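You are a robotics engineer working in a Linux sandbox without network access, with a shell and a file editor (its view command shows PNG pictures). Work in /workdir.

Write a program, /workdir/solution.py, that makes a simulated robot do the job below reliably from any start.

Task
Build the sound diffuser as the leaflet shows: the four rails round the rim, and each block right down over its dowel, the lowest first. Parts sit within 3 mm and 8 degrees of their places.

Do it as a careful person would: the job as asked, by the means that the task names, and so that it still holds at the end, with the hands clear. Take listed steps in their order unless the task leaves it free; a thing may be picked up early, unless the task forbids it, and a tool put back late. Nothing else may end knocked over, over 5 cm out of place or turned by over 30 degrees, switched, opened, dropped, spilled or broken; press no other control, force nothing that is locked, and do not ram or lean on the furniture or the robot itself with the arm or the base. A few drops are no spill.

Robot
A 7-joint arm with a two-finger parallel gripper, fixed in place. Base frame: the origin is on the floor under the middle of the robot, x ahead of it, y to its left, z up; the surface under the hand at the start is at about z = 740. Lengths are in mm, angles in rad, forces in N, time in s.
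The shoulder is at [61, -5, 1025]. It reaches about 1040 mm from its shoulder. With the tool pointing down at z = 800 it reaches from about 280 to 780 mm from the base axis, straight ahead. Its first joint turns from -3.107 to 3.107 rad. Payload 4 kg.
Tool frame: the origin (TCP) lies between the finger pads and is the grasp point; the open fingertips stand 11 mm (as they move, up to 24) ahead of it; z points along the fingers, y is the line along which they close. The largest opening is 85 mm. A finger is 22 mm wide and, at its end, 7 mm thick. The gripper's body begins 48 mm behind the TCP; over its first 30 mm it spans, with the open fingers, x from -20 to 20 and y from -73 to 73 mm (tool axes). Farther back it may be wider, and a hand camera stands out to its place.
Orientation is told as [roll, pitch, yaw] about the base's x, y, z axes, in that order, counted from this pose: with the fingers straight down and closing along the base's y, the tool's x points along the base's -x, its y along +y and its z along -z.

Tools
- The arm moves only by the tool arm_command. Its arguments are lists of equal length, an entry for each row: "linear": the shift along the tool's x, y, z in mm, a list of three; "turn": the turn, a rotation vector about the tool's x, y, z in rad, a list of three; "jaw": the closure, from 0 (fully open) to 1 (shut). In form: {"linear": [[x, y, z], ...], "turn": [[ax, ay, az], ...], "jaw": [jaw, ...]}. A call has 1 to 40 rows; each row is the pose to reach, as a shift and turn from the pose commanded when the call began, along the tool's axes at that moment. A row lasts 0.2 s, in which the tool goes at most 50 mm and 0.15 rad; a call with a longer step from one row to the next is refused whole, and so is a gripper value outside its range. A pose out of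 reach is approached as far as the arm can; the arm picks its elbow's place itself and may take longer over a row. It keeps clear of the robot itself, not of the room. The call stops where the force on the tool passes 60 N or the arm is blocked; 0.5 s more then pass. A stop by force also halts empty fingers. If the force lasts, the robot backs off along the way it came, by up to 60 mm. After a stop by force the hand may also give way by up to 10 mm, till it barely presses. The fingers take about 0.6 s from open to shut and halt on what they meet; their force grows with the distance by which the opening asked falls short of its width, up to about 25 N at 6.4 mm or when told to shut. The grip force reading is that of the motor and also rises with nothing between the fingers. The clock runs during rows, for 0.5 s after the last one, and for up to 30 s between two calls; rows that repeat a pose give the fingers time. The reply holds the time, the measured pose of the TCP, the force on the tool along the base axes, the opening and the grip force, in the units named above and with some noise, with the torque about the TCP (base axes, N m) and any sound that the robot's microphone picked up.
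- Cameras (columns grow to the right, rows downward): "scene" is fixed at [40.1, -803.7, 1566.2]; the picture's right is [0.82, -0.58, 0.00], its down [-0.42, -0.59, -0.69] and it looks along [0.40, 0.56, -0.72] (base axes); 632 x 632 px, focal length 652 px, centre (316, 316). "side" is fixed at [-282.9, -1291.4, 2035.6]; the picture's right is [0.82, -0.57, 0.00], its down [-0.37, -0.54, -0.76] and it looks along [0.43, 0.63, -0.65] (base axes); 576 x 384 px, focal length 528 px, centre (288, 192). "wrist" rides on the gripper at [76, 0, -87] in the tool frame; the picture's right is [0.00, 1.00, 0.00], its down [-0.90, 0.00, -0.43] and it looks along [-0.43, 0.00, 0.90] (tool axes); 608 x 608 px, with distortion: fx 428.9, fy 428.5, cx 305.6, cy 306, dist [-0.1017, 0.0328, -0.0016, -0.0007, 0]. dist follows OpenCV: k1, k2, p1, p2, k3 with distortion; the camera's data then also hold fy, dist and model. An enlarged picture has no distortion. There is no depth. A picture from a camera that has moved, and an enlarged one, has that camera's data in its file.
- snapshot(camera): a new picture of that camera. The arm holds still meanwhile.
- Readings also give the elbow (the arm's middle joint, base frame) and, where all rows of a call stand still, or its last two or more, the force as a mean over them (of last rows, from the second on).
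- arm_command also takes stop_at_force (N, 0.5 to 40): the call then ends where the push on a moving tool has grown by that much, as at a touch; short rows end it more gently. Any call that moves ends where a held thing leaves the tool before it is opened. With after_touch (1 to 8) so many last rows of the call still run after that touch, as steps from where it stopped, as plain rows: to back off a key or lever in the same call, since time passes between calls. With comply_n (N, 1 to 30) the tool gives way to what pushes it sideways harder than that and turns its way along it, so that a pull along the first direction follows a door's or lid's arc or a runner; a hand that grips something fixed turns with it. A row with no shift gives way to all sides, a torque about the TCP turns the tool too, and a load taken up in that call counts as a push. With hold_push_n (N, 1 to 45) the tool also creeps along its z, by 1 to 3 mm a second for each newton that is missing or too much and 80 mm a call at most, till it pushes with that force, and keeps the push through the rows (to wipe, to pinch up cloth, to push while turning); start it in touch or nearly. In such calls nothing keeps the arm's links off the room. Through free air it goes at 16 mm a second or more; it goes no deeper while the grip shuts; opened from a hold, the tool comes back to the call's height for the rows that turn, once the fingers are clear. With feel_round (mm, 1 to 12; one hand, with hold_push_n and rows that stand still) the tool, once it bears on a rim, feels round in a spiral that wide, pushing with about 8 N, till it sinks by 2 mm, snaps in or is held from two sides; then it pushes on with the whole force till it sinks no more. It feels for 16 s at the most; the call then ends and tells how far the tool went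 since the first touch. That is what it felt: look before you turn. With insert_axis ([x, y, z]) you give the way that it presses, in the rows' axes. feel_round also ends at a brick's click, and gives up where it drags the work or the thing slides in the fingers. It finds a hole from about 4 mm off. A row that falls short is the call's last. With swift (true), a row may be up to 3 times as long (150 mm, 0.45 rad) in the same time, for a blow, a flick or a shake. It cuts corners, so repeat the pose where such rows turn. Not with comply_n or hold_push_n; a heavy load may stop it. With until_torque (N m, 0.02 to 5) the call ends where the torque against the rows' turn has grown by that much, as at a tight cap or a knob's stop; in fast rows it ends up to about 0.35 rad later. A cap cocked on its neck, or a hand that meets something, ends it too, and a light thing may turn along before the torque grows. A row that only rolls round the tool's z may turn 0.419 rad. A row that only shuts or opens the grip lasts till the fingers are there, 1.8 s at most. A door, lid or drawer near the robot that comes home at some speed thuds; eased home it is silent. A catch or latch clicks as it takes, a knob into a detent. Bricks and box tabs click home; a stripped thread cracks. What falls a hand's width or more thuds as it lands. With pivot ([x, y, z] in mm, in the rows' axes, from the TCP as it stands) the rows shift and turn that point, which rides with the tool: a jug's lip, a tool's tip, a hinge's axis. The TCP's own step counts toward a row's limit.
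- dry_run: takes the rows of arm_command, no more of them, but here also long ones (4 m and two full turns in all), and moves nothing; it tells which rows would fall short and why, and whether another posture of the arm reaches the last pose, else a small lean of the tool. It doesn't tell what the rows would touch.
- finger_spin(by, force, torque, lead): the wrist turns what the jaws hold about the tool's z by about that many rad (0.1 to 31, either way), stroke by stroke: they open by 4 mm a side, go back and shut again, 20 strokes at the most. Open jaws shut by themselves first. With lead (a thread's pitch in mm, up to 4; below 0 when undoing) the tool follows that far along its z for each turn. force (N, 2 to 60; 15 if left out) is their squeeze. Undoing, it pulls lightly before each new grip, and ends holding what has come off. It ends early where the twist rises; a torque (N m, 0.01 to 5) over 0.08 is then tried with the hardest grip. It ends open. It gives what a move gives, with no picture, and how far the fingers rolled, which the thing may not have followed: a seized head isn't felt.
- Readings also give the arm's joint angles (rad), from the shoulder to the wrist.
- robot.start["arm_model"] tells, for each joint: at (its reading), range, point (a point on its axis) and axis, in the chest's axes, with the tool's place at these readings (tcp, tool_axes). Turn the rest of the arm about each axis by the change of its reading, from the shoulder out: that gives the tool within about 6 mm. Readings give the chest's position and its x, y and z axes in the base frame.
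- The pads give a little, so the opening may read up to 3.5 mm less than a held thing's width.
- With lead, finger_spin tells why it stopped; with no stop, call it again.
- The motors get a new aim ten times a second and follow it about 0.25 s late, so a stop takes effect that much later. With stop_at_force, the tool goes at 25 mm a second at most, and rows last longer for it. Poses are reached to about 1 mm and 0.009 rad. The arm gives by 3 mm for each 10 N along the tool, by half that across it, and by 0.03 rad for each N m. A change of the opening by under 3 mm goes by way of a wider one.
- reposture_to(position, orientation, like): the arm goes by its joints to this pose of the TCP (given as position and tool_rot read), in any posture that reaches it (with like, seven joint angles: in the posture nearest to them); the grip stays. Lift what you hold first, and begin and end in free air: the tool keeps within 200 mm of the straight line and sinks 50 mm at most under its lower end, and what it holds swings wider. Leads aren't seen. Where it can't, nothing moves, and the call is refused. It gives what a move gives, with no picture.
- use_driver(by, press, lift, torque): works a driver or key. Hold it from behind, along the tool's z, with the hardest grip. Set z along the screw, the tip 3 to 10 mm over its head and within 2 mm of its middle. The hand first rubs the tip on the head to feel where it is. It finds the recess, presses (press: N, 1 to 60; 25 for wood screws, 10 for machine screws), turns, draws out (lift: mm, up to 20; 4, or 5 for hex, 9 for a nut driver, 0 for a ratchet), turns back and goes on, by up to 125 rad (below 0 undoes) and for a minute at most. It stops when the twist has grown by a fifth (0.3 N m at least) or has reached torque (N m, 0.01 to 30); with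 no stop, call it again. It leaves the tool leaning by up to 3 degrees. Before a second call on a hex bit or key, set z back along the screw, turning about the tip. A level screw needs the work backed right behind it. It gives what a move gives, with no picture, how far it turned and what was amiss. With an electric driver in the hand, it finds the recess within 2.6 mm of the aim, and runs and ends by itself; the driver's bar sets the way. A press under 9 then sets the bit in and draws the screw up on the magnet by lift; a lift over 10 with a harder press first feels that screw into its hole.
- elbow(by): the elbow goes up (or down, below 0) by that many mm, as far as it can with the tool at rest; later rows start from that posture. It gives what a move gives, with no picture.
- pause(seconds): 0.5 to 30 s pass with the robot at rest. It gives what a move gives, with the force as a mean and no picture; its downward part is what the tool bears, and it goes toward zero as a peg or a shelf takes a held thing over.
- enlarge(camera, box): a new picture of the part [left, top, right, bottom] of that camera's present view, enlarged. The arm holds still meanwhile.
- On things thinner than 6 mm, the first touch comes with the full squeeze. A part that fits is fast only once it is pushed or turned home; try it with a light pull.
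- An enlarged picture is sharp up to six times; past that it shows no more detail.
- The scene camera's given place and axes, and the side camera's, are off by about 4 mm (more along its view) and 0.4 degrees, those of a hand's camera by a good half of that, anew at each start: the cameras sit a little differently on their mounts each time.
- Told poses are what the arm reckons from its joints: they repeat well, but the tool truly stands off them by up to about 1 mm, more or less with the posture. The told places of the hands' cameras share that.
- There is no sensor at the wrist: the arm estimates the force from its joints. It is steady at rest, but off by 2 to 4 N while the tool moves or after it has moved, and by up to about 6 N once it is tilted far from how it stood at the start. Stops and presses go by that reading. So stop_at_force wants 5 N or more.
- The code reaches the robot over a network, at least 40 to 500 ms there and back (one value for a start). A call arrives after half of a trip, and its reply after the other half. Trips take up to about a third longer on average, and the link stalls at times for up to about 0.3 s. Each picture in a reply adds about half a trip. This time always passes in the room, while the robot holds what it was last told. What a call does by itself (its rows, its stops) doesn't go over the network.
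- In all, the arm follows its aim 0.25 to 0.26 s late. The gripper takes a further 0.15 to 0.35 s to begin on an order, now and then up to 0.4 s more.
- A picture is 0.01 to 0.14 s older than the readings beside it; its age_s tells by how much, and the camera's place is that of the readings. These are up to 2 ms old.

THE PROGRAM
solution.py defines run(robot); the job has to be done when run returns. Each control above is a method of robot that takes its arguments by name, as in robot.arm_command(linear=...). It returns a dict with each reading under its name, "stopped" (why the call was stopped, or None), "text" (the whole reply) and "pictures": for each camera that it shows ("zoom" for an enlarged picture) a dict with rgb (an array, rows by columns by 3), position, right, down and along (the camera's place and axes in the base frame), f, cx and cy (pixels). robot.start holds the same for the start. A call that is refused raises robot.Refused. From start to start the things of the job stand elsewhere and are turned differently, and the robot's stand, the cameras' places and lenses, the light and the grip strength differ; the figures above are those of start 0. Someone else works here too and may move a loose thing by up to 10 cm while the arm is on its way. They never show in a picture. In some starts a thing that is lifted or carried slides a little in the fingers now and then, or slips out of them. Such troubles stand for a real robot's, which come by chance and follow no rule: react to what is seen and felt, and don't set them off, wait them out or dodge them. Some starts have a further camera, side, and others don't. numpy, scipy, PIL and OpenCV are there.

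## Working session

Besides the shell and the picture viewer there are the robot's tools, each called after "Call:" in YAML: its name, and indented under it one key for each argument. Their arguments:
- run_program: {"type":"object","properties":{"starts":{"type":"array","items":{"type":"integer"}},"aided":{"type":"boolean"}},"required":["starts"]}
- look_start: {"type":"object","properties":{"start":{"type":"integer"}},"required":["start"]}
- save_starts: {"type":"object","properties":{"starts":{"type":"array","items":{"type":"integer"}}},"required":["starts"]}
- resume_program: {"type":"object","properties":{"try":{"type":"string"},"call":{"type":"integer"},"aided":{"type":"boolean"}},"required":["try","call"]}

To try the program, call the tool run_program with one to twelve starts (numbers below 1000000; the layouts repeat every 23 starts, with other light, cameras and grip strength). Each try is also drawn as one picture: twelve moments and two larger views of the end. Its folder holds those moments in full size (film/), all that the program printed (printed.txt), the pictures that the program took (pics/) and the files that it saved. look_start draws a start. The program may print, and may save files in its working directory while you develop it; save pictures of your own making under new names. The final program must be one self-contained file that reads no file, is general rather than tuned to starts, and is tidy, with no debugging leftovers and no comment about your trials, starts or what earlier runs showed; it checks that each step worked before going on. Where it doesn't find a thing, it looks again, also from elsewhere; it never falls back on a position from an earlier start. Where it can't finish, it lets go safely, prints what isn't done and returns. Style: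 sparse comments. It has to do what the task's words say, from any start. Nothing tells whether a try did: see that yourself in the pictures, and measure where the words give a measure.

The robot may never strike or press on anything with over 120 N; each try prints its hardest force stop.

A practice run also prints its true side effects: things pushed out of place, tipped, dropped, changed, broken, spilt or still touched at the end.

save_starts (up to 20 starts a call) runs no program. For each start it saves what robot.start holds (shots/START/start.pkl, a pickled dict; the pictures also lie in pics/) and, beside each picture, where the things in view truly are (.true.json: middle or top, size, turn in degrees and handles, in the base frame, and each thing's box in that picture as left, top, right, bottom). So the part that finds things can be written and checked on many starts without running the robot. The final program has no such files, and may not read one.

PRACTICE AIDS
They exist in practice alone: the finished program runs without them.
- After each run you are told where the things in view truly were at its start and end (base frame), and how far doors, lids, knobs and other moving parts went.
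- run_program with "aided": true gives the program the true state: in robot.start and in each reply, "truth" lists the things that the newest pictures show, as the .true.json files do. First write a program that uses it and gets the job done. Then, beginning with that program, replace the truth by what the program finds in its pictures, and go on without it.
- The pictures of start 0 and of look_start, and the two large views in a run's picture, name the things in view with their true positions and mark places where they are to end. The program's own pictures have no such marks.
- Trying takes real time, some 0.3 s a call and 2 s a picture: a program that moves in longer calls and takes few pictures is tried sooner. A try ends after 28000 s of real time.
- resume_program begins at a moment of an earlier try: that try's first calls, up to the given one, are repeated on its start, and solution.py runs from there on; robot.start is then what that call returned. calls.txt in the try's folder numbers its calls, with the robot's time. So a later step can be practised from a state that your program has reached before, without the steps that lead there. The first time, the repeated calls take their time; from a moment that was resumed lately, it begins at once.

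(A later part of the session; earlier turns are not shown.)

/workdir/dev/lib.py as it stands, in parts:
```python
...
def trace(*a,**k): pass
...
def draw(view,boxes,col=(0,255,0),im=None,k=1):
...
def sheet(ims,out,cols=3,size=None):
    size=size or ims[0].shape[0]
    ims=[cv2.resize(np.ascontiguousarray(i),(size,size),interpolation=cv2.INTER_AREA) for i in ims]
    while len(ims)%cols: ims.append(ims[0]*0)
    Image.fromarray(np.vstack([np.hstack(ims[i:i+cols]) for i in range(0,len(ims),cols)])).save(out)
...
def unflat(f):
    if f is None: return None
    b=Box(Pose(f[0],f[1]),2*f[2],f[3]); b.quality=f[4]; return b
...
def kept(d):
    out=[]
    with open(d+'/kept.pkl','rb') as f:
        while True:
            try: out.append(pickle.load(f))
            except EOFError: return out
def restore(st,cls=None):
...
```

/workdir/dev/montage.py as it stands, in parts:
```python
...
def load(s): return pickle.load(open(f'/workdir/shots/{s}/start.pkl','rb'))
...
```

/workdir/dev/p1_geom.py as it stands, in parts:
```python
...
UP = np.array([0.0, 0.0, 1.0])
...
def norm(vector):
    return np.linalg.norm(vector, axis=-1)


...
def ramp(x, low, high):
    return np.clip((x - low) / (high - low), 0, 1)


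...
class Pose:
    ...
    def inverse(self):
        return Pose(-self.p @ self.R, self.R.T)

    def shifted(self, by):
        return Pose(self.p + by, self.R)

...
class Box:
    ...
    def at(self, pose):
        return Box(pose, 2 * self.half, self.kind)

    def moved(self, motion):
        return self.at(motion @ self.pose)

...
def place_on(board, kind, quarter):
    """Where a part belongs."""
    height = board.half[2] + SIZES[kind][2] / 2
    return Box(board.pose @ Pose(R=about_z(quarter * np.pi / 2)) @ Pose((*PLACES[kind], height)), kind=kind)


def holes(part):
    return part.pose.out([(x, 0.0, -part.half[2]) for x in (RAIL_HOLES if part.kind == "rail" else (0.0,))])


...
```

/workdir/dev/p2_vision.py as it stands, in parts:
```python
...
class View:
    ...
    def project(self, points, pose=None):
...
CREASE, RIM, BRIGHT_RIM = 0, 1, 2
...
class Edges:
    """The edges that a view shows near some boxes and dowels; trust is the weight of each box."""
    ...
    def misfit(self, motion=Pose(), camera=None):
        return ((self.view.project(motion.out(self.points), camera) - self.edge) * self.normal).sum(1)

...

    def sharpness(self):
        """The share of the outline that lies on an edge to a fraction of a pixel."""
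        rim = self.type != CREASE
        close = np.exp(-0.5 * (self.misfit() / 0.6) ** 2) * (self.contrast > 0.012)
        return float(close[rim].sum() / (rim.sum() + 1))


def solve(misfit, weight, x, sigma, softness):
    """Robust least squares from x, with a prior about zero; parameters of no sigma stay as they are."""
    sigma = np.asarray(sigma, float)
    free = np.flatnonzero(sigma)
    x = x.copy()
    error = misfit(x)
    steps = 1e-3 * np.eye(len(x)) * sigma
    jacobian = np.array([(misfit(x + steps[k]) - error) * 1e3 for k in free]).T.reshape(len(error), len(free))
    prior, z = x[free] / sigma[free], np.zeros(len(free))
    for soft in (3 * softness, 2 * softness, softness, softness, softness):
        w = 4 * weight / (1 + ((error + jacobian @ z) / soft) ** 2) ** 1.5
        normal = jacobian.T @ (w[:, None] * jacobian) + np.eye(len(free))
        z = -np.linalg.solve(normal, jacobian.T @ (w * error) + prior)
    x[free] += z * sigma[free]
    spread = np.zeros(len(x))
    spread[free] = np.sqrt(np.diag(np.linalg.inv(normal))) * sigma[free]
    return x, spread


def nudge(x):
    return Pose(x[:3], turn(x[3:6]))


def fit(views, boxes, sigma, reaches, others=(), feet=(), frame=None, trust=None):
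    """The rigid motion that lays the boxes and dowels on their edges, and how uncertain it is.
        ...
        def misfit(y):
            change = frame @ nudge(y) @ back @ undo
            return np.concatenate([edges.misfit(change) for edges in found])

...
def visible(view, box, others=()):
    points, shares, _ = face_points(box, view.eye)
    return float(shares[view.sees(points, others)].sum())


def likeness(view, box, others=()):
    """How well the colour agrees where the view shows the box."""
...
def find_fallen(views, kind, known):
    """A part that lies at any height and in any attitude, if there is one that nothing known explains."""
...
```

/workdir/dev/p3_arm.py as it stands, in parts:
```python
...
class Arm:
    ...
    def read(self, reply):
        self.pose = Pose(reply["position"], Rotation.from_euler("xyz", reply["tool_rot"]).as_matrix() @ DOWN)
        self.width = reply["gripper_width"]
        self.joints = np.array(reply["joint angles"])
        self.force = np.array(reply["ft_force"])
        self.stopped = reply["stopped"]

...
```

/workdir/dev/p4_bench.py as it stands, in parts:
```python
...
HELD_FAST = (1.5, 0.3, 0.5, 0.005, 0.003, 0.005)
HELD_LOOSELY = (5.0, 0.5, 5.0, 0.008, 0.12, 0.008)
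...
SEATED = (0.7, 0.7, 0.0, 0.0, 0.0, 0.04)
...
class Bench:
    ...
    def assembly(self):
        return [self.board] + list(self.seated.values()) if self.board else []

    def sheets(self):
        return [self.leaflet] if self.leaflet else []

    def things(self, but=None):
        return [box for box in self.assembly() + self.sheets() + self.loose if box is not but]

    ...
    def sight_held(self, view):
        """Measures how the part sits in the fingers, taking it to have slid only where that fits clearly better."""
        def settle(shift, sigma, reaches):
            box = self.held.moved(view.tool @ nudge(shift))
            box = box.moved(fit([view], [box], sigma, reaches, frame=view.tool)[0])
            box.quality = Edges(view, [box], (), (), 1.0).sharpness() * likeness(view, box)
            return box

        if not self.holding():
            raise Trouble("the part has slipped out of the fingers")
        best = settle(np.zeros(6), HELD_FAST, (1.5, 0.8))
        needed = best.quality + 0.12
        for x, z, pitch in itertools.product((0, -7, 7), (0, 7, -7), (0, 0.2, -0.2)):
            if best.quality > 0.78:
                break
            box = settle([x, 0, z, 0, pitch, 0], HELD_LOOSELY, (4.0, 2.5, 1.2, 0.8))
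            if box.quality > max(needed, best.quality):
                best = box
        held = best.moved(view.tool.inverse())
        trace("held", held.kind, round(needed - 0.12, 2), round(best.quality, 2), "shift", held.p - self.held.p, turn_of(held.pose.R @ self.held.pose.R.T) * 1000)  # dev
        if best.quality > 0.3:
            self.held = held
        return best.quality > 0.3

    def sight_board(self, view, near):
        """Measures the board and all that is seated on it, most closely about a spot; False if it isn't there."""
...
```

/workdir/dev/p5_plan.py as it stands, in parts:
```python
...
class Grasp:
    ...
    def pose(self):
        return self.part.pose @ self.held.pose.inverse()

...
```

View /workdir/view/m1.png

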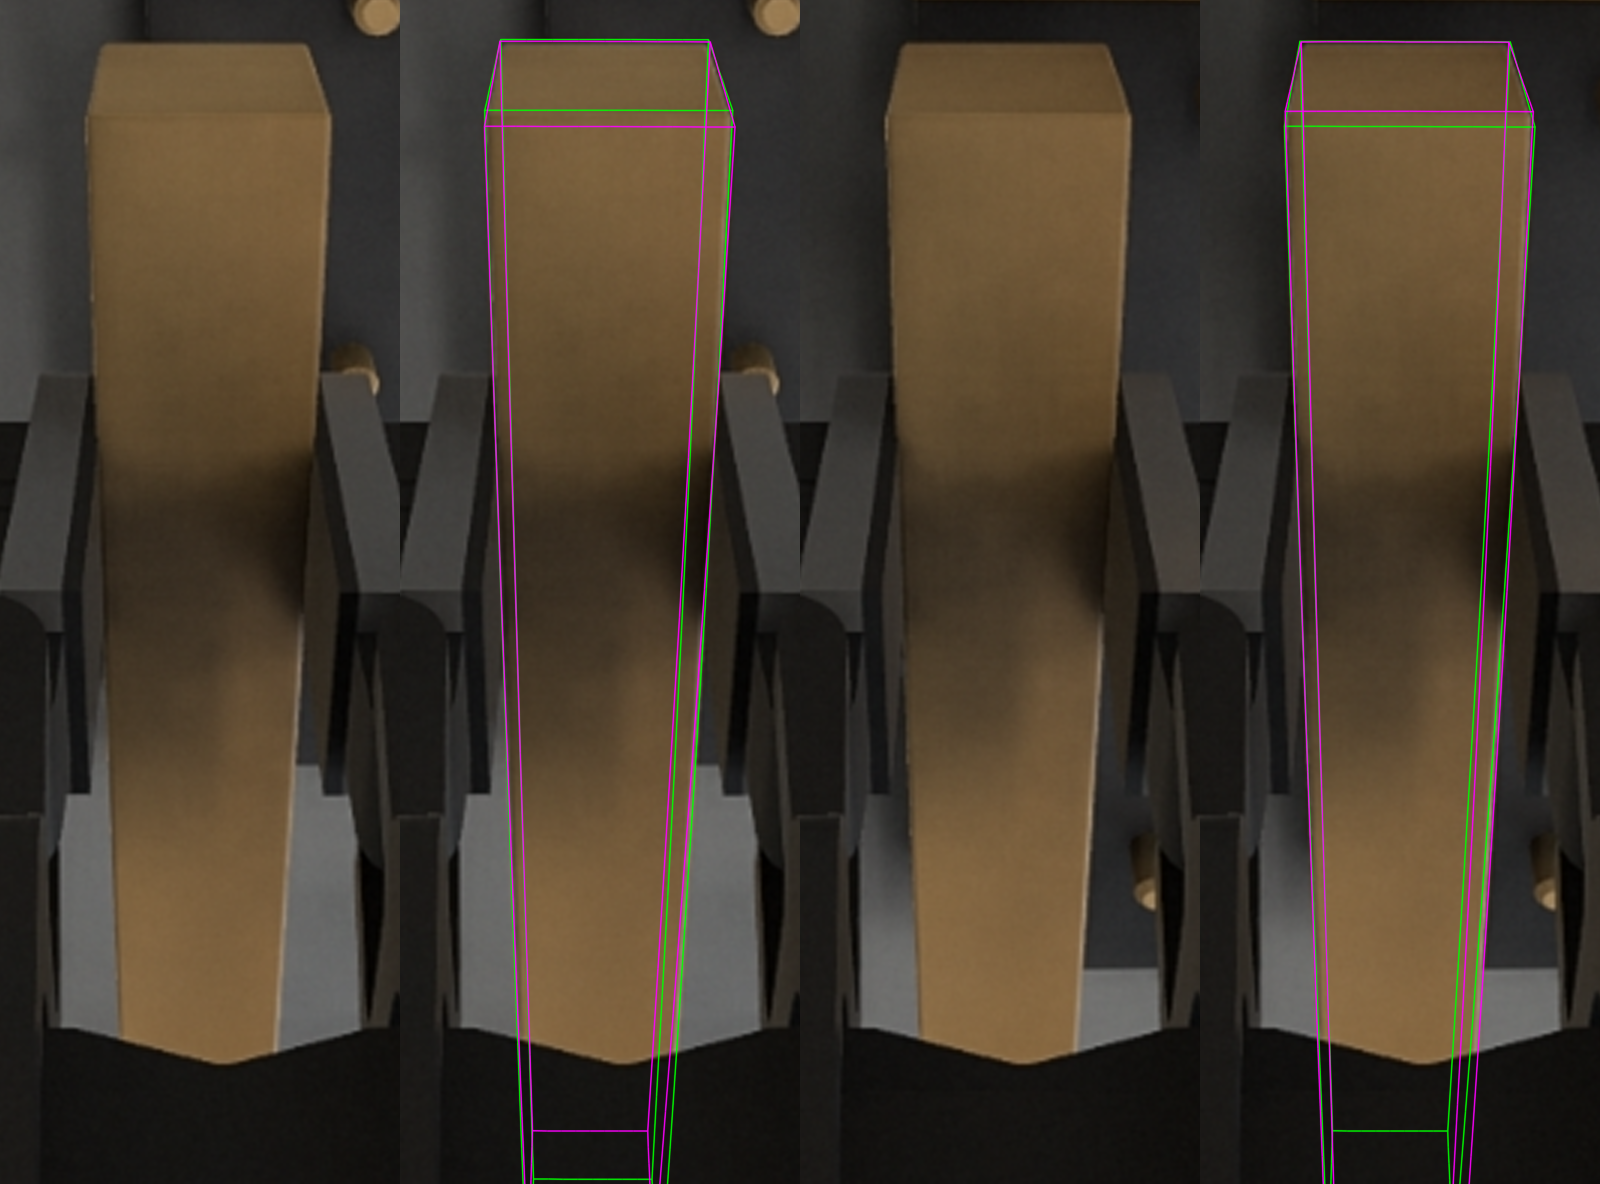

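```bash
cd /workdir; cat > dev/t27.py <<'E'
exec(open('/workdir/dev/lib.py').read())
# collect in-hand line-up pictures with a reference pose, then test variants
import os
def collect():
    out=[]
    for d in ('012_start9','013_start0','013_start39','015_start58','015_start42','016_start48','016_start45'):
        K=kept('/workdir/runs/'+d); L=open('/workdir/runs/'+d+'/trace.txt').read().splitlines()
        idx=[]; first=None
        for a,b_ in zip(L,L[1:]+['0 x']):
            w=a.split()
            if w[1]=='take': first=None
            if w[1]=='picture' and b_.split()[1]=='held':
                i=int(w[2]); first=i if first is None else first; idx.append((i,first))
        ref={}
        for i,f in idx:
            b,v=restore(K[i]); nominal=unflat(K[f]['held'])
            if f not in ref:
                box=nominal.moved(v.tool); box=box.moved(fit([v],[box],HELD_FAST,(2.5,1.5,0.8),b.things(),frame=v.tool)[0]); ref[f]=box.moved(v.tool.inverse())
            out.append((d,i,i==f,K[i],K[f]['held'],(ref[f].pose.p,ref[f].pose.R)))
    return out
if not os.path.exists('/tmp/held.pkl'): pickle.dump(collect(),open('/tmp/held.pkl','wb'))
D=pickle.load(open('/tmp/held.pkl','rb'))
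def metrics(v,box,others):
    e=Edges(v,[box],(),others,1.0)
    return (e.type.copy(),e.normal.copy(),e.misfit() if len(e.points) else np.zeros(0),e.contrast.copy(),likeness(v,box,others))
rng=np.random.default_rng(int(sys.argv[1])); res=[]
for d,i,first,st,nom,ref in D[int(sys.argv[1])::2]:
    b,v=restore(st); others=b.things(); truth_=unflat(nom).at(Pose(*ref))
    for slid in (0,1):
        start=unflat(nom) if first else truth_
        if slid:
            x=np.array([rng.uniform(-1,1)*6*(rng.random()<.6),0,rng.uniform(2,8),0,rng.uniform(-.15,.15)*(rng.random()<.4),0]); start=truth_.moved(nudge(x).inverse())
        else: x=np.zeros(6)
        hyps=[]
        for k,(sh,sg,re_) in enumerate([(np.zeros(6),HELD_FAST,(1.5,.8))]+[([a,0,z,0,p,0],HELD_LOOSELY,(4.,2.5,1.2,.8)) for a,z,p in itertools.product((0,-7,7),(0,7,-7),(0,.2,-.2))]):
            box=start.moved(v.tool@nudge(sh)); box=box.moved(fit([v],[box],sg,re_,others,frame=v.tool)[0])
            h=box.moved(v.tool.inverse()); err=(holes(h)-holes(truth_))@truth_.pose.R
            hyps.append((metrics(v,box,others),np.abs(err).max(0),norm(holes(h)-holes(start)).max()))
        res.append((d,i,truth_.kind,first,slid,x,hyps,b.held.moved(v.tool).bottom))
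pickle.dump(res,open(f'/tmp/heldres{sys.argv[1]}.pkl','wb'))
E
export OMP_NUM_THREADS=1 OPENBLAS_NUM_THREADS=1; time timeout 100 python3 -c "
import sys; sys.argv=['',0]
exec(open('/workdir/dev/t27.py').read().split('D=pickle.load')[0])"; (timeout 450 python3 dev/t27.py 0 & timeout 450 python3 dev/t27.py 1; wait); ls -la /tmp/held*
```

```text
-rw-r--r-- 1 agent agent 198247548 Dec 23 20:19 /tmp/held.pkl
-rw-r--r-- 1 agent agent  30734785 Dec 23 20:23 /tmp/heldres0.pkl
-rw-r--r-- 1 agent agent  30703326 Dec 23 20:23 /tmp/heldres1.pkl
real	0m35.143s
user	0m31.242s
sys	0m3.803s
```

```bash
cd /workdir; cat > dev/t28.py <<'E'
import pickle,numpy as np,itertools
np.set_printoptions(suppress=True,precision=2,linewidth=160)
R=pickle.load(open('/tmp/heldres0.pkl','rb'))+pickle.load(open('/tmp/heldres1.pkl','rb'))
def q(m,power,crease,soft=.6):
    t,n,mis,c,like=m
    if not len(t): return 0
    close=np.exp(-.5*(mis/soft)**2)*(c>.012)
    w=np.where(t==0,crease,1.)/(((n@n.T)**2>.7).sum(1))**power
    return like*(w@close)/(w.sum()+w.mean())
def decide(Q,margin,enough):
    best=0; need=Q[0]+margin
    for k in range(1,len(Q)):
        if Q[best]>enough: break
        if Q[k]>max(need,Q[best]): best=k
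    return best
if __name__=='__main__':
  print(len(R))
  for power,crease in itertools.product((0,.5,1),(0,.5,1)):
    QQ=[[q(h[0],power,crease) for h in r[6]] for r in R]
    for margin,enough in ((.12,.78),(.2,.78),(.2,.7),(.28,.7)):
        bad=[0,0]; badlow=[0,0]; low=[0,0]
        for r,Q in zip(R,QQ):
            k=decide(Q,margin,enough); e=r[6][k][1]
            wrong=e[:2].max()>1.2 or e[2]>2
            bad[r[4]]+=wrong; low[r[4]]+=Q[k]<.3
        print(power,crease,margin,enough,'wrong',bad,'low',low)
E
python3 dev/t28.py
```

```text
964
0 0 0.12 0.78 wrong [np.int64(15), np.int64(63)] low [np.int64(0), np.int64(0)]
0 0 0.2 0.78 wrong [np.int64(12), np.int64(78)] low [np.int64(0), np.int64(0)]
0 0 0.2 0.7 wrong [np.int64(11), np.int64(91)] low [np.int64(0), np.int64(0)]
0 0 0.28 0.7 wrong [np.int64(11), np.int64(130)] low [np.int64(0), np.int64(0)]
0 0.5 0.12 0.78 wrong [np.int64(13), np.int64(46)] low [np.int64(0), np.int64(0)]
0 0.5 0.2 0.78 wrong [np.int64(12), np.int64(59)] low [np.int64(0), np.int64(0)]
0 0.5 0.2 0.7 wrong [np.int64(12), np.int64(76)] low [np.int64(0), np.int64(0)]
0 0.5 0.28 0.7 wrong [np.int64(11), np.int64(105)] low [np.int64(0), np.int64(0)]
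0 1 0.12 0.78 wrong [np.int64(16), np.int64(44)] low [np.int64(0), np.int64(0)]
0 1 0.2 0.78 wrong [np.int64(13), np.int64(52)] low [np.int64(0), np.int64(0)]
0 1 0.2 0.7 wrong [np.int64(12), np.int64(63)] low [np.int64(0), np.int64(0)]
0 1 0.28 0.7 wrong [np.int64(12), np.int64(92)] low [np.int64(0), np.int64(0)]
0.5 0 0.12 0.78 wrong [np.int64(14), np.int64(55)] low [np.int64(0), np.int64(0)]
0.5 0 0.2 0.78 wrong [np.int64(11), np.int64(70)] low [np.int64(0), np.int64(0)]
0.5 0 0.2 0.7 wrong [np.int64(11), np.int64(83)] low [np.int64(0), np.int64(0)]
0.5 0 0.28 0.7 wrong [np.int64(11), np.int64(121)] low [np.int64(0), np.int64(0)]
0.5 0.5 0.12 0.78 wrong [np.int64(15), np.int64(44)] low [np.int64(0), np.int64(0)]
0.5 0.5 0.2 0.78 wrong [np.int64(12), np.int64(60)] low [np.int64(0), np.int64(0)]
0.5 0.5 0.2 0.7 wrong [np.int64(12), np.int64(72)] low [np.int64(0), np.int64(0)]
0.5 0.5 0.28 0.7 wrong [np.int64(11), np.int64(98)] low [np.int64(0), np.int64(0)]
0.5 1 0.12 0.78 wrong [np.int64(15), np.int64(43)] low [np.int64(0), np.int64(0)]
0.5 1 0.2 0.78 wrong [np.int64(13), np.int64(51)] low [np.int64(0), np.int64(0)]
0.5 1 0.2 0.7 wrong [np.int64(13), np.int64(59)] low [np.int64(0), np.int64(0)]
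0.5 1 0.28 0.7 wrong [np.int64(12), np.int64(85)] low [np.int64(0), np.int64(0)]
1 0 0.12 0.78 wrong [np.int64(12), np.int64(56)] low [np.int64(0), np.int64(0)]
1 0 0.2 0.78 wrong [np.int64(10), np.int64(71)] low [np.int64(0), np.int64(0)]
1 0 0.2 0.7 wrong [np.int64(11), np.int64(87)] low [np.int64(0), np.int64(0)]
1 0 0.28 0.7 wrong [np.int64(11), np.int64(128)] low [np.int64(0), np.int64(0)]
1 0.5 0.12 0.78 wrong [np.int64(14), np.int64(45)] low [np.int64(0), np.int64(0)]
1 0.5 0.2 0.78 wrong [np.int64(11), np.int64(61)] low [np.int64(0), np.int64(0)]
1 0.5 0.2 0.7 wrong [np.int64(11), np.int64(73)] low [np.int64(0), np.int64(0)]
1 0.5 0.28 0.7 wrong [np.int64(11), np.int64(102)] low [np.int64(0), np.int64(0)]
1 1 0.12 0.78 wrong [np.int64(14), np.int64(44)] low [np.int64(0), np.int64(0)]
1 1 0.2 0.78 wrong [np.int64(13), np.int64(53)] low [np.int64(0), np.int64(0)]
1 1 0.2 0.7 wrong [np.int64(13), np.int64(59)] low [np.int64(0), np.int64(0)]
1 1 0.28 0.7 wrong [np.int64(13), np.int64(86)] low [np.int64(0), np.int64(0)]
```

```bash
cd /workdir; cat > /tmp/x.py <<'E'
import sys; sys.path.insert(0,'/workdir/dev')
from t28 import *
for slid in (0,1):
  print('slid',slid)
  for r in R:
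    if r[4]!=slid: continue
    Q=[q(h[0],1,.7) for h in r[6]]; k=decide(Q,.15,.78); e=r[6][k][1]
    if e[:2].max()>1.2 or e[2]>2:
        good=[Q[j] for j,h in enumerate(r[6]) if h[1][:2].max()<1.2 and h[1][2]<2]
        print(r[0],r[1],r[2],int(r[3]),r[5][[0,2,4]],'z%.0f'%(r[7]-760),'k',k,'Q0 %.2f Qk %.2f good %.2f'%(Q[0],Q[k],max(good or [0])),e)
E
python3 /tmp/x.py
```

```text
slid 0
012_start9 36 rail 0 [0. 0. 0.] z30 k 0 Q0 0.83 Qk 0.83 good 0.00 [1.68 0.23 0.17]
013_start0 30 rail 0 [0. 0. 0.] z28 k 8 Q0 0.54 Qk 0.72 good 0.54 [0.21 0.47 2.78]
013_start0 141 brown 0 [0. 0. 0.] z70 k 0 Q0 0.77 Qk 0.77 good 0.00 [0.37 1.8  1.08]
013_start0 143 brown 0 [0. 0. 0.] z57 k 1 Q0 0.49 Qk 0.88 good 0.49 [0.51 2.98 0.46]
013_start0 145 brown 0 [0. 0. 0.] z57 k 1 Q0 0.50 Qk 0.88 good 0.50 [0.48 3.   0.51]
013_start0 147 brown 0 [0. 0. 0.] z58 k 1 Q0 0.51 Qk 0.87 good 0.51 [0.39 2.93 0.42]
013_start0 149 brown 0 [0. 0. 0.] z114 k 1 Q0 0.54 Qk 0.96 good 0.54 [0.46 3.04 0.58]
013_start39 163 brown 0 [0. 0. 0.] z113 k 0 Q0 0.83 Qk 0.83 good 0.54 [0.11 1.41 0.44]
013_start0 140 brown 0 [0. 0. 0.] z0 k 1 Q0 0.72 Qk 0.96 good 0.72 [0.38 1.87 0.26]
013_start0 142 brown 0 [0. 0. 0.] z9 k 1 Q0 0.64 Qk 0.94 good 0.64 [0.46 3.12 0.42]
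013_start0 144 brown 0 [0. 0. 0.] z26 k 1 Q0 0.53 Qk 0.91 good 0.53 [0.44 2.92 0.32]
013_start0 146 brown 0 [0. 0. 0.] z50 k 1 Q0 0.50 Qk 0.85 good 0.50 [0.42 2.98 0.48]
013_start0 148 brown 0 [0. 0. 0.] z25 k 1 Q0 0.58 Qk 0.93 good 0.58 [0.55 2.91 0.4 ]
016_start48 51 rail 1 [0. 0. 0.] z94 k 1 Q0 0.70 Qk 0.88 good 0.70 [0.18 0.06 2.16]
slid 1
012_start9 36 rail 0 [-0.    7.89  0.  ] z30 k 1 Q0 0.44 Qk 0.82 good 0.00 [1.01 0.29 5.62]
013_start0 17 rail 1 [-1.15  2.54  0.02] z94 k 0 Q0 0.74 Qk 0.74 good 0.86 [0.07 0.24 3.28]
013_start0 26 rail 0 [-0.    7.97  0.  ] z29 k 0 Q0 0.48 Qk 0.48 good 0.00 [0.64 0.51 7.35]
013_start0 28 rail 0 [3.09 5.18 0.  ] z28 k 25 Q0 0.26 Qk 0.73 good 0.60 [0.11 0.44 2.13]
013_start0 30 rail 0 [ 0.    7.59 -0.  ] z28 k 0 Q0 0.50 Qk 0.50 good 0.00 [0.79 0.53 6.84]
013_start0 37 rail 0 [5.49 7.84 0.  ] z-1 k 23 Q0 0.18 Qk 0.59 good 0.00 [0.16 0.05 3.06]
013_start0 44 rail 1 [-0.24  6.81  0.13] z95 k 0 Q0 0.51 Qk 0.51 good 0.36 [ 2.43  1.51 17.63]
013_start0 125 brown 0 [ 0.    2.43 -0.  ] z57 k 0 Q0 0.82 Qk 0.82 good 0.90 [0.07 0.53 2.03]
013_start0 141 brown 0 [2.53 5.04 0.09] z70 k 6 Q0 0.18 Qk 0.78 good 0.00 [0.39 1.85 0.4 ]
013_start0 143 brown 0 [ 0.95  6.85 -0.  ] z57 k 4 Q0 0.41 Qk 0.88 good 0.00 [0.51 2.99 0.49]
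013_start0 145 brown 0 [-0.    6.81 -0.  ] z57 k 4 Q0 0.41 Qk 0.88 good 0.00 [0.48 3.   0.51]
013_start0 147 brown 0 [ 0.    7.48 -0.  ] z58 k 3 Q0 0.31 Qk 0.89 good 0.00 [0.35 2.93 0.38]
013_start0 149 brown 0 [-1.42  7.96  0.  ] z114 k 1 Q0 0.33 Qk 0.96 good 0.00 [0.46 3.05 0.59]
013_start39 37 rail 1 [-1.3   4.86 -0.  ] z93 k 19 Q0 0.66 Qk 0.82 good 0.71 [11.3   0.04  0.84]
013_start39 153 brown 0 [ 0.    6.07 -0.  ] z57 k 0 Q0 0.69 Qk 0.69 good 0.82 [0.05 0.91 3.86]
013_start39 161 brown 0 [-3.4   5.31 -0.09] z57 k 3 Q0 0.36 Qk 0.83 good 0.00 [0.27 1.3  0.78]
013_start39 163 brown 0 [ 0.    4.39 -0.06] z113 k 1 Q0 0.24 Qk 0.89 good 0.61 [0.13 1.47 0.7 ]
015_start58 23 rail 1 [-1.5   3.3  -0.04] z92 k 0 Q0 0.67 Qk 0.67 good 0.00 [1.08 0.03 3.68]
015_start58 39 rail 0 [ 3.55  2.78 -0.12] z-1 k 1 Q0 0.66 Qk 0.86 good 0.46 [3.73 0.09 2.16]
015_start42 17 rail 1 [-0.    3.63 -0.03] z94 k 1 Q0 0.52 Qk 0.84 good 0.85 [0.45 0.07 2.06]
015_start42 29 rail 1 [-0.    4.49 -0.  ] z93 k 0 Q0 0.69 Qk 0.69 good 0.81 [3.68 0.   0.45]
015_start42 41 rail 1 [0.   2.74 0.1 ] z93 k 11 Q0 0.30 Qk 0.81 good 0.00 [2.64 0.17 3.61]
016_start48 47 rail 0 [4.24 4.85 0.  ] z-0 k 21 Q0 0.13 Qk 0.59 good 0.00 [0.29 0.1  4.5 ]
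016_start45 31 rail 0 [-2.92  5.36  0.  ] z30 k 11 Q0 0.46 Qk 0.65 good 0.00 [0.21 0.09 3.96]
012_start9 18 rail 0 [0.   2.86 0.13] z20 k 0 Q0 0.74 Qk 0.74 good 0.85 [ 2.68  1.2  14.92]
012_start9 23 rail 1 [-0.    4.46  0.01] z94 k 0 Q0 0.74 Qk 0.74 good 0.87 [0.16 0.19 2.85]
012_start9 35 rail 1 [3.   4.91 0.  ] z94 k 1 Q0 0.64 Qk 0.83 good 0.00 [0.65 0.27 4.64]
012_start9 37 rail 0 [ 2.7   3.66 -0.  ] z-1 k 1 Q0 0.43 Qk 0.95 good 0.93 [1.54 0.3  1.26]
013_start0 27 rail 0 [-0.    7.51  0.  ] z7 k 23 Q0 0.38 Qk 0.67 good 0.65 [7.32 0.36 2.14]
013_start0 29 rail 0 [ 1.92  6.61 -0.  ] z7 k 19 Q0 0.41 Qk 0.80 good 0.41 [0.18 0.37 2.44]
013_start0 31 rail 0 [-0.    2.99 -0.04] z-2 k 0 Q0 0.64 Qk 0.64 good 0.49 [0.31 0.43 2.5 ]
013_start0 36 rail 0 [ 2.3   4.38 -0.15] z30 k 8 Q0 0.33 Qk 0.63 good 0.00 [0.16 0.03 3.01]
013_start0 131 brown 0 [-0.    5.24  0.  ] z57 k 0 Q0 0.68 Qk 0.68 good 0.73 [0.02 0.8  3.01]
013_start0 140 brown 0 [ 2.61  2.8  -0.14] z0 k 1 Q0 0.36 Qk 0.96 good 0.00 [0.38 1.87 0.25]
013_start0 142 brown 0 [-3.7   4.71  0.  ] z9 k 1 Q0 0.57 Qk 0.94 good 0.00 [0.46 3.12 0.43]
013_start0 144 brown 0 [0.   7.07 0.13] z26 k 4 Q0 0.27 Qk 0.91 good 0.00 [0.44 2.92 0.32]
013_start0 146 brown 0 [-4.58  2.56  0.03] z50 k 1 Q0 0.24 Qk 0.87 good 0.00 [0.41 2.98 0.5 ]
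013_start0 148 brown 0 [-2.83  2.59  0.  ] z25 k 1 Q0 0.47 Qk 0.93 good 0.00 [0.55 2.91 0.4 ]
013_start39 31 rail 1 [-0.41  5.79  0.03] z93 k 0 Q0 0.57 Qk 0.57 good 0.70 [0.61 0.29 5.24]
013_start39 50 rail 0 [-2.67  5.34 -0.  ] z0 k 1 Q0 0.39 Qk 0.90 good 0.00 [0.52 0.09 2.57]
013_start39 160 brown 0 [0.   6.58 0.  ] z49 k 4 Q0 0.60 Qk 0.81 good 0.00 [0.24 1.26 0.82]
013_start39 174 brown 0 [0.   2.81 0.  ] z25 k 0 Q0 0.69 Qk 0.69 good 0.82 [0.21 0.88 2.84]
015_start58 17 rail 1 [-5.11  2.54  0.  ] z94 k 0 Q0 0.58 Qk 0.58 good 0.52 [3.94 0.08 0.69]
015_start42 129 brown 0 [ 0.    7.17 -0.  ] z57 k 0 Q0 0.62 Qk 0.62 good 0.71 [0.06 0.11 8.35]
015_start42 148 brown 0 [-0.    3.44 -0.  ] z0 k 0 Q0 0.46 Qk 0.46 good 0.59 [0.03 0.42 3.53]
016_start48 39 rail 1 [-3.45  5.26  0.05] z94 k 8 Q0 0.41 Qk 0.71 good 0.00 [0.72 0.18 6.09]
016_start48 46 rail 0 [5.53 6.52 0.  ] z29 k 27 Q0 0.14 Qk 0.58 good 0.00 [0.27 0.04 4.28]
016_start48 51 rail 1 [ 2.15  7.17 -0.03] z94 k 1 Q0 0.24 Qk 0.88 good 0.00 [0.19 0.05 2.14]
016_start45 30 rail 1 [ 4.69  7.14 -0.06] z93 k 25 Q0 0.17 Qk 0.63 good 0.00 [0.17 0.05 2.92]
```

```bash
cd /workdir; cat dev/t21.py; python3 - <<'E'
p='dev/p2_vision.py'; s=open(p).read()
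a=s.index('    def sharpness(self):'); b=s.index('def solve(')
s=s[:a]+'''    def sharpness(self):
        """The share of the marks that lie on an edge to a fraction of a pixel, all directions counting alike."""
        if not len(self.points):
            return 0.0
        close = np.exp(-0.5 * (self.misfit() / 0.6) ** 2) * (self.contrast > 0.012)
        weight = np.where(self.type == CREASE, 0.7, 1.0) / ((self.normal @ self.normal.T) ** 2 > 0.7).sum(1)
        return float(weight @ close / (weight.sum() + weight.mean()))


'''+s[b:]
open(p,'w').write(s)
p='dev/p4_bench.py'; s=open(p).read()
s=s.replace('''            box = box.moved(fit([view], [box], sigma, reaches, frame=view.tool)[0])
            box.quality = Edges(view, [box], (), (), 1.0).sharpness() * likeness(view, box)
''','''            box = box.moved(fit([view], [box], sigma, reaches, self.things(), frame=view.tool)[0])
            box.quality = Edges(view, [box], (), self.things(), 1.0).sharpness() * likeness(view, box, self.things())
''')
s=s.replace("needed = best.quality + 0.12","needed = best.quality + 0.15").replace("round(needed - 0.12, 2)","round(needed - 0.15, 2)")
open(p,'w').write(s)
E
```

```text
exec(open('/workdir/dev/lib.py').read())
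# statistics of the seated check in the end views, right and lifted
K=kept(rundir(0,'013'))
b,_=restore(dict(K[-1],picture=None)); views=[restore(k)[1] for k in K[-5:-1]]
b.seated={k:place_on(b.board,*k) for k in b.seated}
R={k:[] for k in b.seated}
for v in views:
    b.sight_board(v,b.board.p)
    for key in b.seated:
        o=b.things(but=b.seated[key]); out=[]
        for dz in (0,-8):
            pl=place_on(b.board,*key); pl=pl.at(pl.pose.shifted(dz*UP))
            part=pl.moved(fit([v],[pl],SEATED,(2.5,1.2,.8),o)[0]); seen,ag=judge(v,part,o); e=Edges(v,[part],(),o,1.0)
            out.append('%.1f %.2f %.2f %.2f %.1f'%(seen,likeness(v,part,o),e.agreeing().mean() if len(e.points) else 0,e.sharpness(),norm(part.p-pl.p)))
        R[key].append(' / '.join(out))
for k,r in R.items(): print('%-6s'%k[0],' | '.join(r))
```

```bash
cd /workdir; cat > dev/t29.py <<'E'
exec(open('/workdir/dev/lib.py').read())
def sit(b,view,key,dz):
    place=place_on(b.board,*key); place=place.at(place.pose.shifted(dz*UP))
    others=b.things(but=b.seated.get(key))
    part=place.moved(fit([view],[place],SEATED,(2.5,1.2,0.8),others)[0])
    s=Edges(view,[part],(),others,1.0).sharpness()*ramp(likeness(view,part,others),0.25,0.5)
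    return visible(view,part,others), s*(norm(part.p-place.p)<1.6)
S={};Rv={}
for d in sys.argv[1:]:
    K=kept('/workdir/runs/'+d); L=open('/workdir/runs/'+d+'/trace.txt').read().splitlines(); i=0
    for l in L:
        w=l.split()
        if w[1]=='picture': i=int(w[2])
        if w[1]=='seated':
            b,v=restore(K[i]); key=list(b.seated)[-1]; b.sight_board(v,b.seated[key].p)
            S.setdefault(key[0],[]).append([sit(b,v,key,dz)[1] for dz in (0,-3,-8)])
    b,_=restore(dict(K[-1],picture=None))
    if len(b.seated)<20: continue
    F=[]
    for k in K[-5:-1]:
        v=restore(k)[1]; b.sight_board(v,b.board.p); F.append([[sit(b,v,key,dz) for dz in (0,-3,-8)] for key in b.seated])
    F=np.array(F); r=(F[...,0]*F[...,1]).sum(0)/F[...,0].sum(0)
    for key,x in zip(b.seated,r): Rv.setdefault(key[0],[]).append(x)
for n,T in (('single',S),('review',Rv)):
    for k,x in T.items(): x=np.array(x); print(n,k,'right',np.sort(x[:,0])[:4],'3mm',np.sort(x[:,1])[-4:],'8mm',np.sort(x[:,2])[-4:])
E
export OMP_NUM_THREADS=1; (timeout 450 python3 dev/t29.py 015_start58 016_start48 > /tmp/a.txt & timeout 450 python3 dev/t29.py 015_start42 016_start45 > /tmp/b.txt; wait); cat /tmp/a.txt /tmp/b.txt
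```

```text
single rail right [0.69 0.9  0.93 0.93] 3mm [0.7  0.76 0.81 0.83] 8mm [0.52 0.61 0.67 0.68]
single white right [0.87 0.87 0.89 0.91] 3mm [0. 0. 0. 0.] 8mm [0.34 0.37 0.39 0.45]
single orange right [0.83 0.83 0.84 0.84] 3mm [0. 0. 0. 0.] 8mm [0.   0.2  0.21 0.31]
single teal right [0.63 0.73 0.76 0.8 ] 3mm [0.   0.   0.   0.31] 8mm [0.24 0.25 0.25 0.26]
single brown right [0.64 0.66 0.78 0.81] 3mm [0.33 0.41 0.41 0.44] 8mm [0.28 0.31 0.37 0.4 ]
review rail right [0.84 0.85 0.89 0.93] 3mm [0.61 0.64 0.65 0.78] 8mm [0.1  0.1  0.12 0.27]
review white right [0.82 0.84 0.86 0.88] 3mm [0.8  0.81 0.83 0.86] 8mm [0.36 0.5  0.55 0.56]
review orange right [0.85 0.9  0.9  0.91] 3mm [0.42 0.43 0.46 0.64] 8mm [0.13 0.14 0.16 0.16]
review teal right [0.82 0.84 0.86 0.89] 3mm [0.27 0.41 0.42 0.59] 8mm [0.17 0.23 0.25 0.26]
review brown right [0.82 0.82 0.86 0.86] 3mm [0.26 0.39 0.47 0.57] 8mm [0.19 0.26 0.27 0.28]
single rail right [0.52 0.68 0.68 0.8 ] 3mm [0.78 0.78 0.92 0.93] 8mm [0.61 0.64 0.69 0.76]
single white right [0.81 0.83 0.83 0.87] 3mm [0. 0. 0. 0.] 8mm [0.29 0.3  0.31 0.39]
single orange right [0.74 0.77 0.77 0.81] 3mm [0. 0. 0. 0.] 8mm [0.36 0.39 0.41 0.44]
single teal right [0.62 0.65 0.76 0.76] 3mm [0.   0.   0.37 0.41] 8mm [0.31 0.31 0.31 0.43]
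single brown right [0.72 0.73 0.76 0.77] 3mm [0.   0.   0.46 0.54] 8mm [0.39 0.43 0.43 0.45]
review rail right [0.83 0.85 0.86 0.9 ] 3mm [0.75 0.77 0.78 0.81] 8mm [0.52 0.58 0.64 0.7 ]
review white right [0.81 0.87 0.88 0.88] 3mm [0.87 0.88 0.88 0.89] 8mm [0.51 0.54 0.61 0.65]
review orange right [0.81 0.84 0.84 0.85] 3mm [0.61 0.68 0.78 0.86] 8mm [0.19 0.21 0.26 0.37]
review teal right [0.81 0.82 0.82 0.85] 3mm [0.44 0.45 0.47 0.57] 8mm [0.43 0.45 0.49 0.5 ]
review brown right [0.77 0.8  0.81 0.84] 3mm [0.5  0.57 0.57 0.59] 8mm [0.41 0.46 0.47 0.52]
```

```bash
cd /workdir; awk '$1>=1216 && $1<=1340' runs/016_start48/trace.txt | grep -v "  move\|review\| board \|elbow" | cut -c1-170 | head -70
```

```text
 1216 TROUBLE injected teal 0.93 [ 717.2 -192.5  929. ]
 1217 TROUBLE the hand was held up on its way
 1224 picture 160
 1227 picture 161
 1231 picture 162
 1236 picture 163
 1244 picture 164
 1248 picture 165
 1253 picture 166
 1258 picture 167
 1262 fallen teal [759.27 -66.54 780.63] [761.38 -66.12 780.13] [ 0.35 -0.11 -0.93] 3.8 0.38 -2.9
 1262 fallen teal [759.26 -66.55 780.77] [761.3  -66.08 780.21] [ 0.12  0.35 -0.93] 3.8 0.38 -3.0
 1262 fallen teal [759.26 -66.66 780.19] [759.46 -65.8  778.71] [0.29 0.11 0.95] 3.7 0.36 -4.4
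 1262 fallen teal [759.43 -66.48 780.48] [760.34 -65.96 780.01] [-0.31  0.11 -0.94] 3.7 0.34 -3.4
 1262 fallen teal [759.31 -66.74 779.74] [759.44 -65.77 778.59] [0.29 0.11 0.95] 3.7 0.36 -4.5
 1262 fallen teal [759.35 -66.73 780.73] [760.5  -66.01 780.22] [ 0.12  0.31 -0.94] 3.7 0.36 -3.5
 1262 fallen teal [759.21 -66.9  779.84] [761.44 -66.19 780.03] [-0.35  0.11 -0.93] 3.8 0.35 -2.8
 1262 fallen teal [759.19 -67.28 780.58] [761.47 -66.11 780.05] [ 0.12 -0.35  0.93] 3.8 0.36 -2.9
 1270 picture 168
 1273 picture 169
 1276 picture 170
 1278 picture 171
 1281 picture 172
 1284 picture 173
 1287 picture 174
 1290 picture 175
 1293 picture 176
 1297 picture 177
 1300 picture 178
 1305 picture 179
 1309 picture 180
 1312 fallen teal [759.82 -69.98 781.08] [761.4  -71.05 780.87] [-0.26  0.13  0.96] 3.9 0.32 -2.9
 1312 fallen teal [759.54 -70.17 781.25] [761.12 -71.13 779.42] [ 0.27 -0.13  0.96] 3.9 0.33 -3.5
 1313 fallen teal [759.59 -69.72 781.18] [761.13 -71.15 779.19] [ 0.13 -0.28 -0.95] 4.0 0.34 -3.4
 1313 fallen teal [759.78 -70.1  781.25] [761.43 -71.   780.69] [-0.26 -0.13 -0.96] 3.9 0.31 -2.9
 1313 fallen teal [760.11 -69.57 781.42] [761.59 -70.97 780.75] [-0.13 -0.26  0.96] 3.9 0.28 -2.8
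 1313 fallen teal [759.94 -69.75 781.03] [761.13 -71.08 779.89] [-0.25  0.14  0.96] 3.9 0.32 -3.6
 1313 fallen teal [760.18 -69.96 781.14] [761.39 -71.15 780.76] [-0.26  0.13  0.96] 3.9 0.3 -2.8
 1313 fallen teal [760.05 -69.68 781.25] [761.76 -71.   780.89] [-0.13 -0.27  0.95] 3.9 0.31 -2.7
 1318 fallen teal [758.18 -67.91 780.25] [761.78 -67.62 778.45] [ 0.54 -0.02 -0.84] 3.6 0.43 -4.3
 1318 fallen teal [758.26 -67.72 780.26] [762.73 -69.77 777.98] [ 0.56 -0.01  0.83] 3.7 0.45 -4.4
 1318 fallen teal [758.19 -68.11 780.38] [762.85 -69.81 777.72] [0.02 0.56 0.83] 3.7 0.44 -4.3
 1319 fallen teal [757.85 -68.11 782.73] [763.66 -69.2  776.57] [ 0.57 -0.03  0.82] 3.8 0.52 -4.5
 1319 fallen teal [757.89 -68.19 781.8 ] [762.98 -69.78 777.4 ] [-0.56  0.02  0.83] 3.7 0.48 -4.3
 1319 fallen teal [758.05 -67.75 781.93] [762.85 -69.83 778.11] [ 0.56 -0.01  0.83] 3.7 0.46 -4.3
 1319 fallen teal [758.13 -67.94 782.48] [762.93 -69.84 778.07] [ 0.56 -0.02  0.83] 3.7 0.53 -4.2
 1319 fallen teal [757.59 -68.54 783.25] [763.83 -69.23 776.08] [-0.03 -0.58  0.82] 3.8 0.49 -4.7
 1319 take teal [600.39 187.34 777.5 ] ring [571.94   0.33 815.34   1.69   0.     0.  ] held [ 0.    0.   37.84] open 50.00000000000001 0.0
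 1332 picture 181
 1332 part 0.92
 1336 picture 182
 1336 part 0.93
```

```bash
cd /workdir; cat > dev/t30.py <<'E'
exec(open('/workdir/dev/lib.py').read())
def trace(*a): print(*a)
K=kept('/workdir/runs/'+sys.argv[1]); idx=list(map(int,sys.argv[3:])); kind=sys.argv[2]
b,_=restore(K[idx[-1]]); views=[restore(K[i])[1] for i in idx]
t=time.time(); part=find_fallen(views,kind,b.things()); print(part and part.p,time.time()-t)
ims=[]
for v in views:
    im=draw(v,b.assembly()+b.sheets(),(0,255,0),k=2)
    if part: im=draw(v,[part],(255,0,255),im,k=2)
    c=v.project(part.p if part else np.array([765,-68,783.]))*2; x,y=np.clip(c-300,0,616).astype(int)
    ims.append(im[y:y+600,x:x+600])
sheet(ims,'/workdir/view/m1.png',2,600)
E
python3 dev/t30.py 016_start48 teal 164 165 166 167
```

```text
fallen teal [759.27 -66.54 780.63] [761.38 -66.12 780.13] [ 0.35 -0.11 -0.93] 3.8 0.38 -2.9
fallen teal [759.26 -66.55 780.77] [761.3  -66.08 780.21] [ 0.12  0.35 -0.93] 3.8 0.38 -3.0
fallen teal [759.26 -66.66 780.19] [759.46 -65.8  778.71] [0.29 0.11 0.95] 3.7 0.36 -4.4
fallen teal [759.43 -66.48 780.48] [760.34 -65.96 780.01] [-0.31  0.11 -0.94] 3.7 0.34 -3.4
fallen teal [759.31 -66.74 779.74] [759.44 -65.77 778.59] [0.29 0.11 0.95] 3.7 0.36 -4.5
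fallen teal [759.35 -66.73 780.73] [760.5  -66.01 780.22] [ 0.12  0.31 -0.94] 3.7 0.36 -3.5
fallen teal [759.21 -66.9  779.84] [761.44 -66.19 780.03] [-0.35  0.11 -0.93] 3.8 0.35 -2.8
fallen teal [759.19 -67.28 780.58] [761.47 -66.11 780.05] [ 0.12 -0.35  0.93] 3.8 0.36 -2.9
None 2.1860568523406982
```

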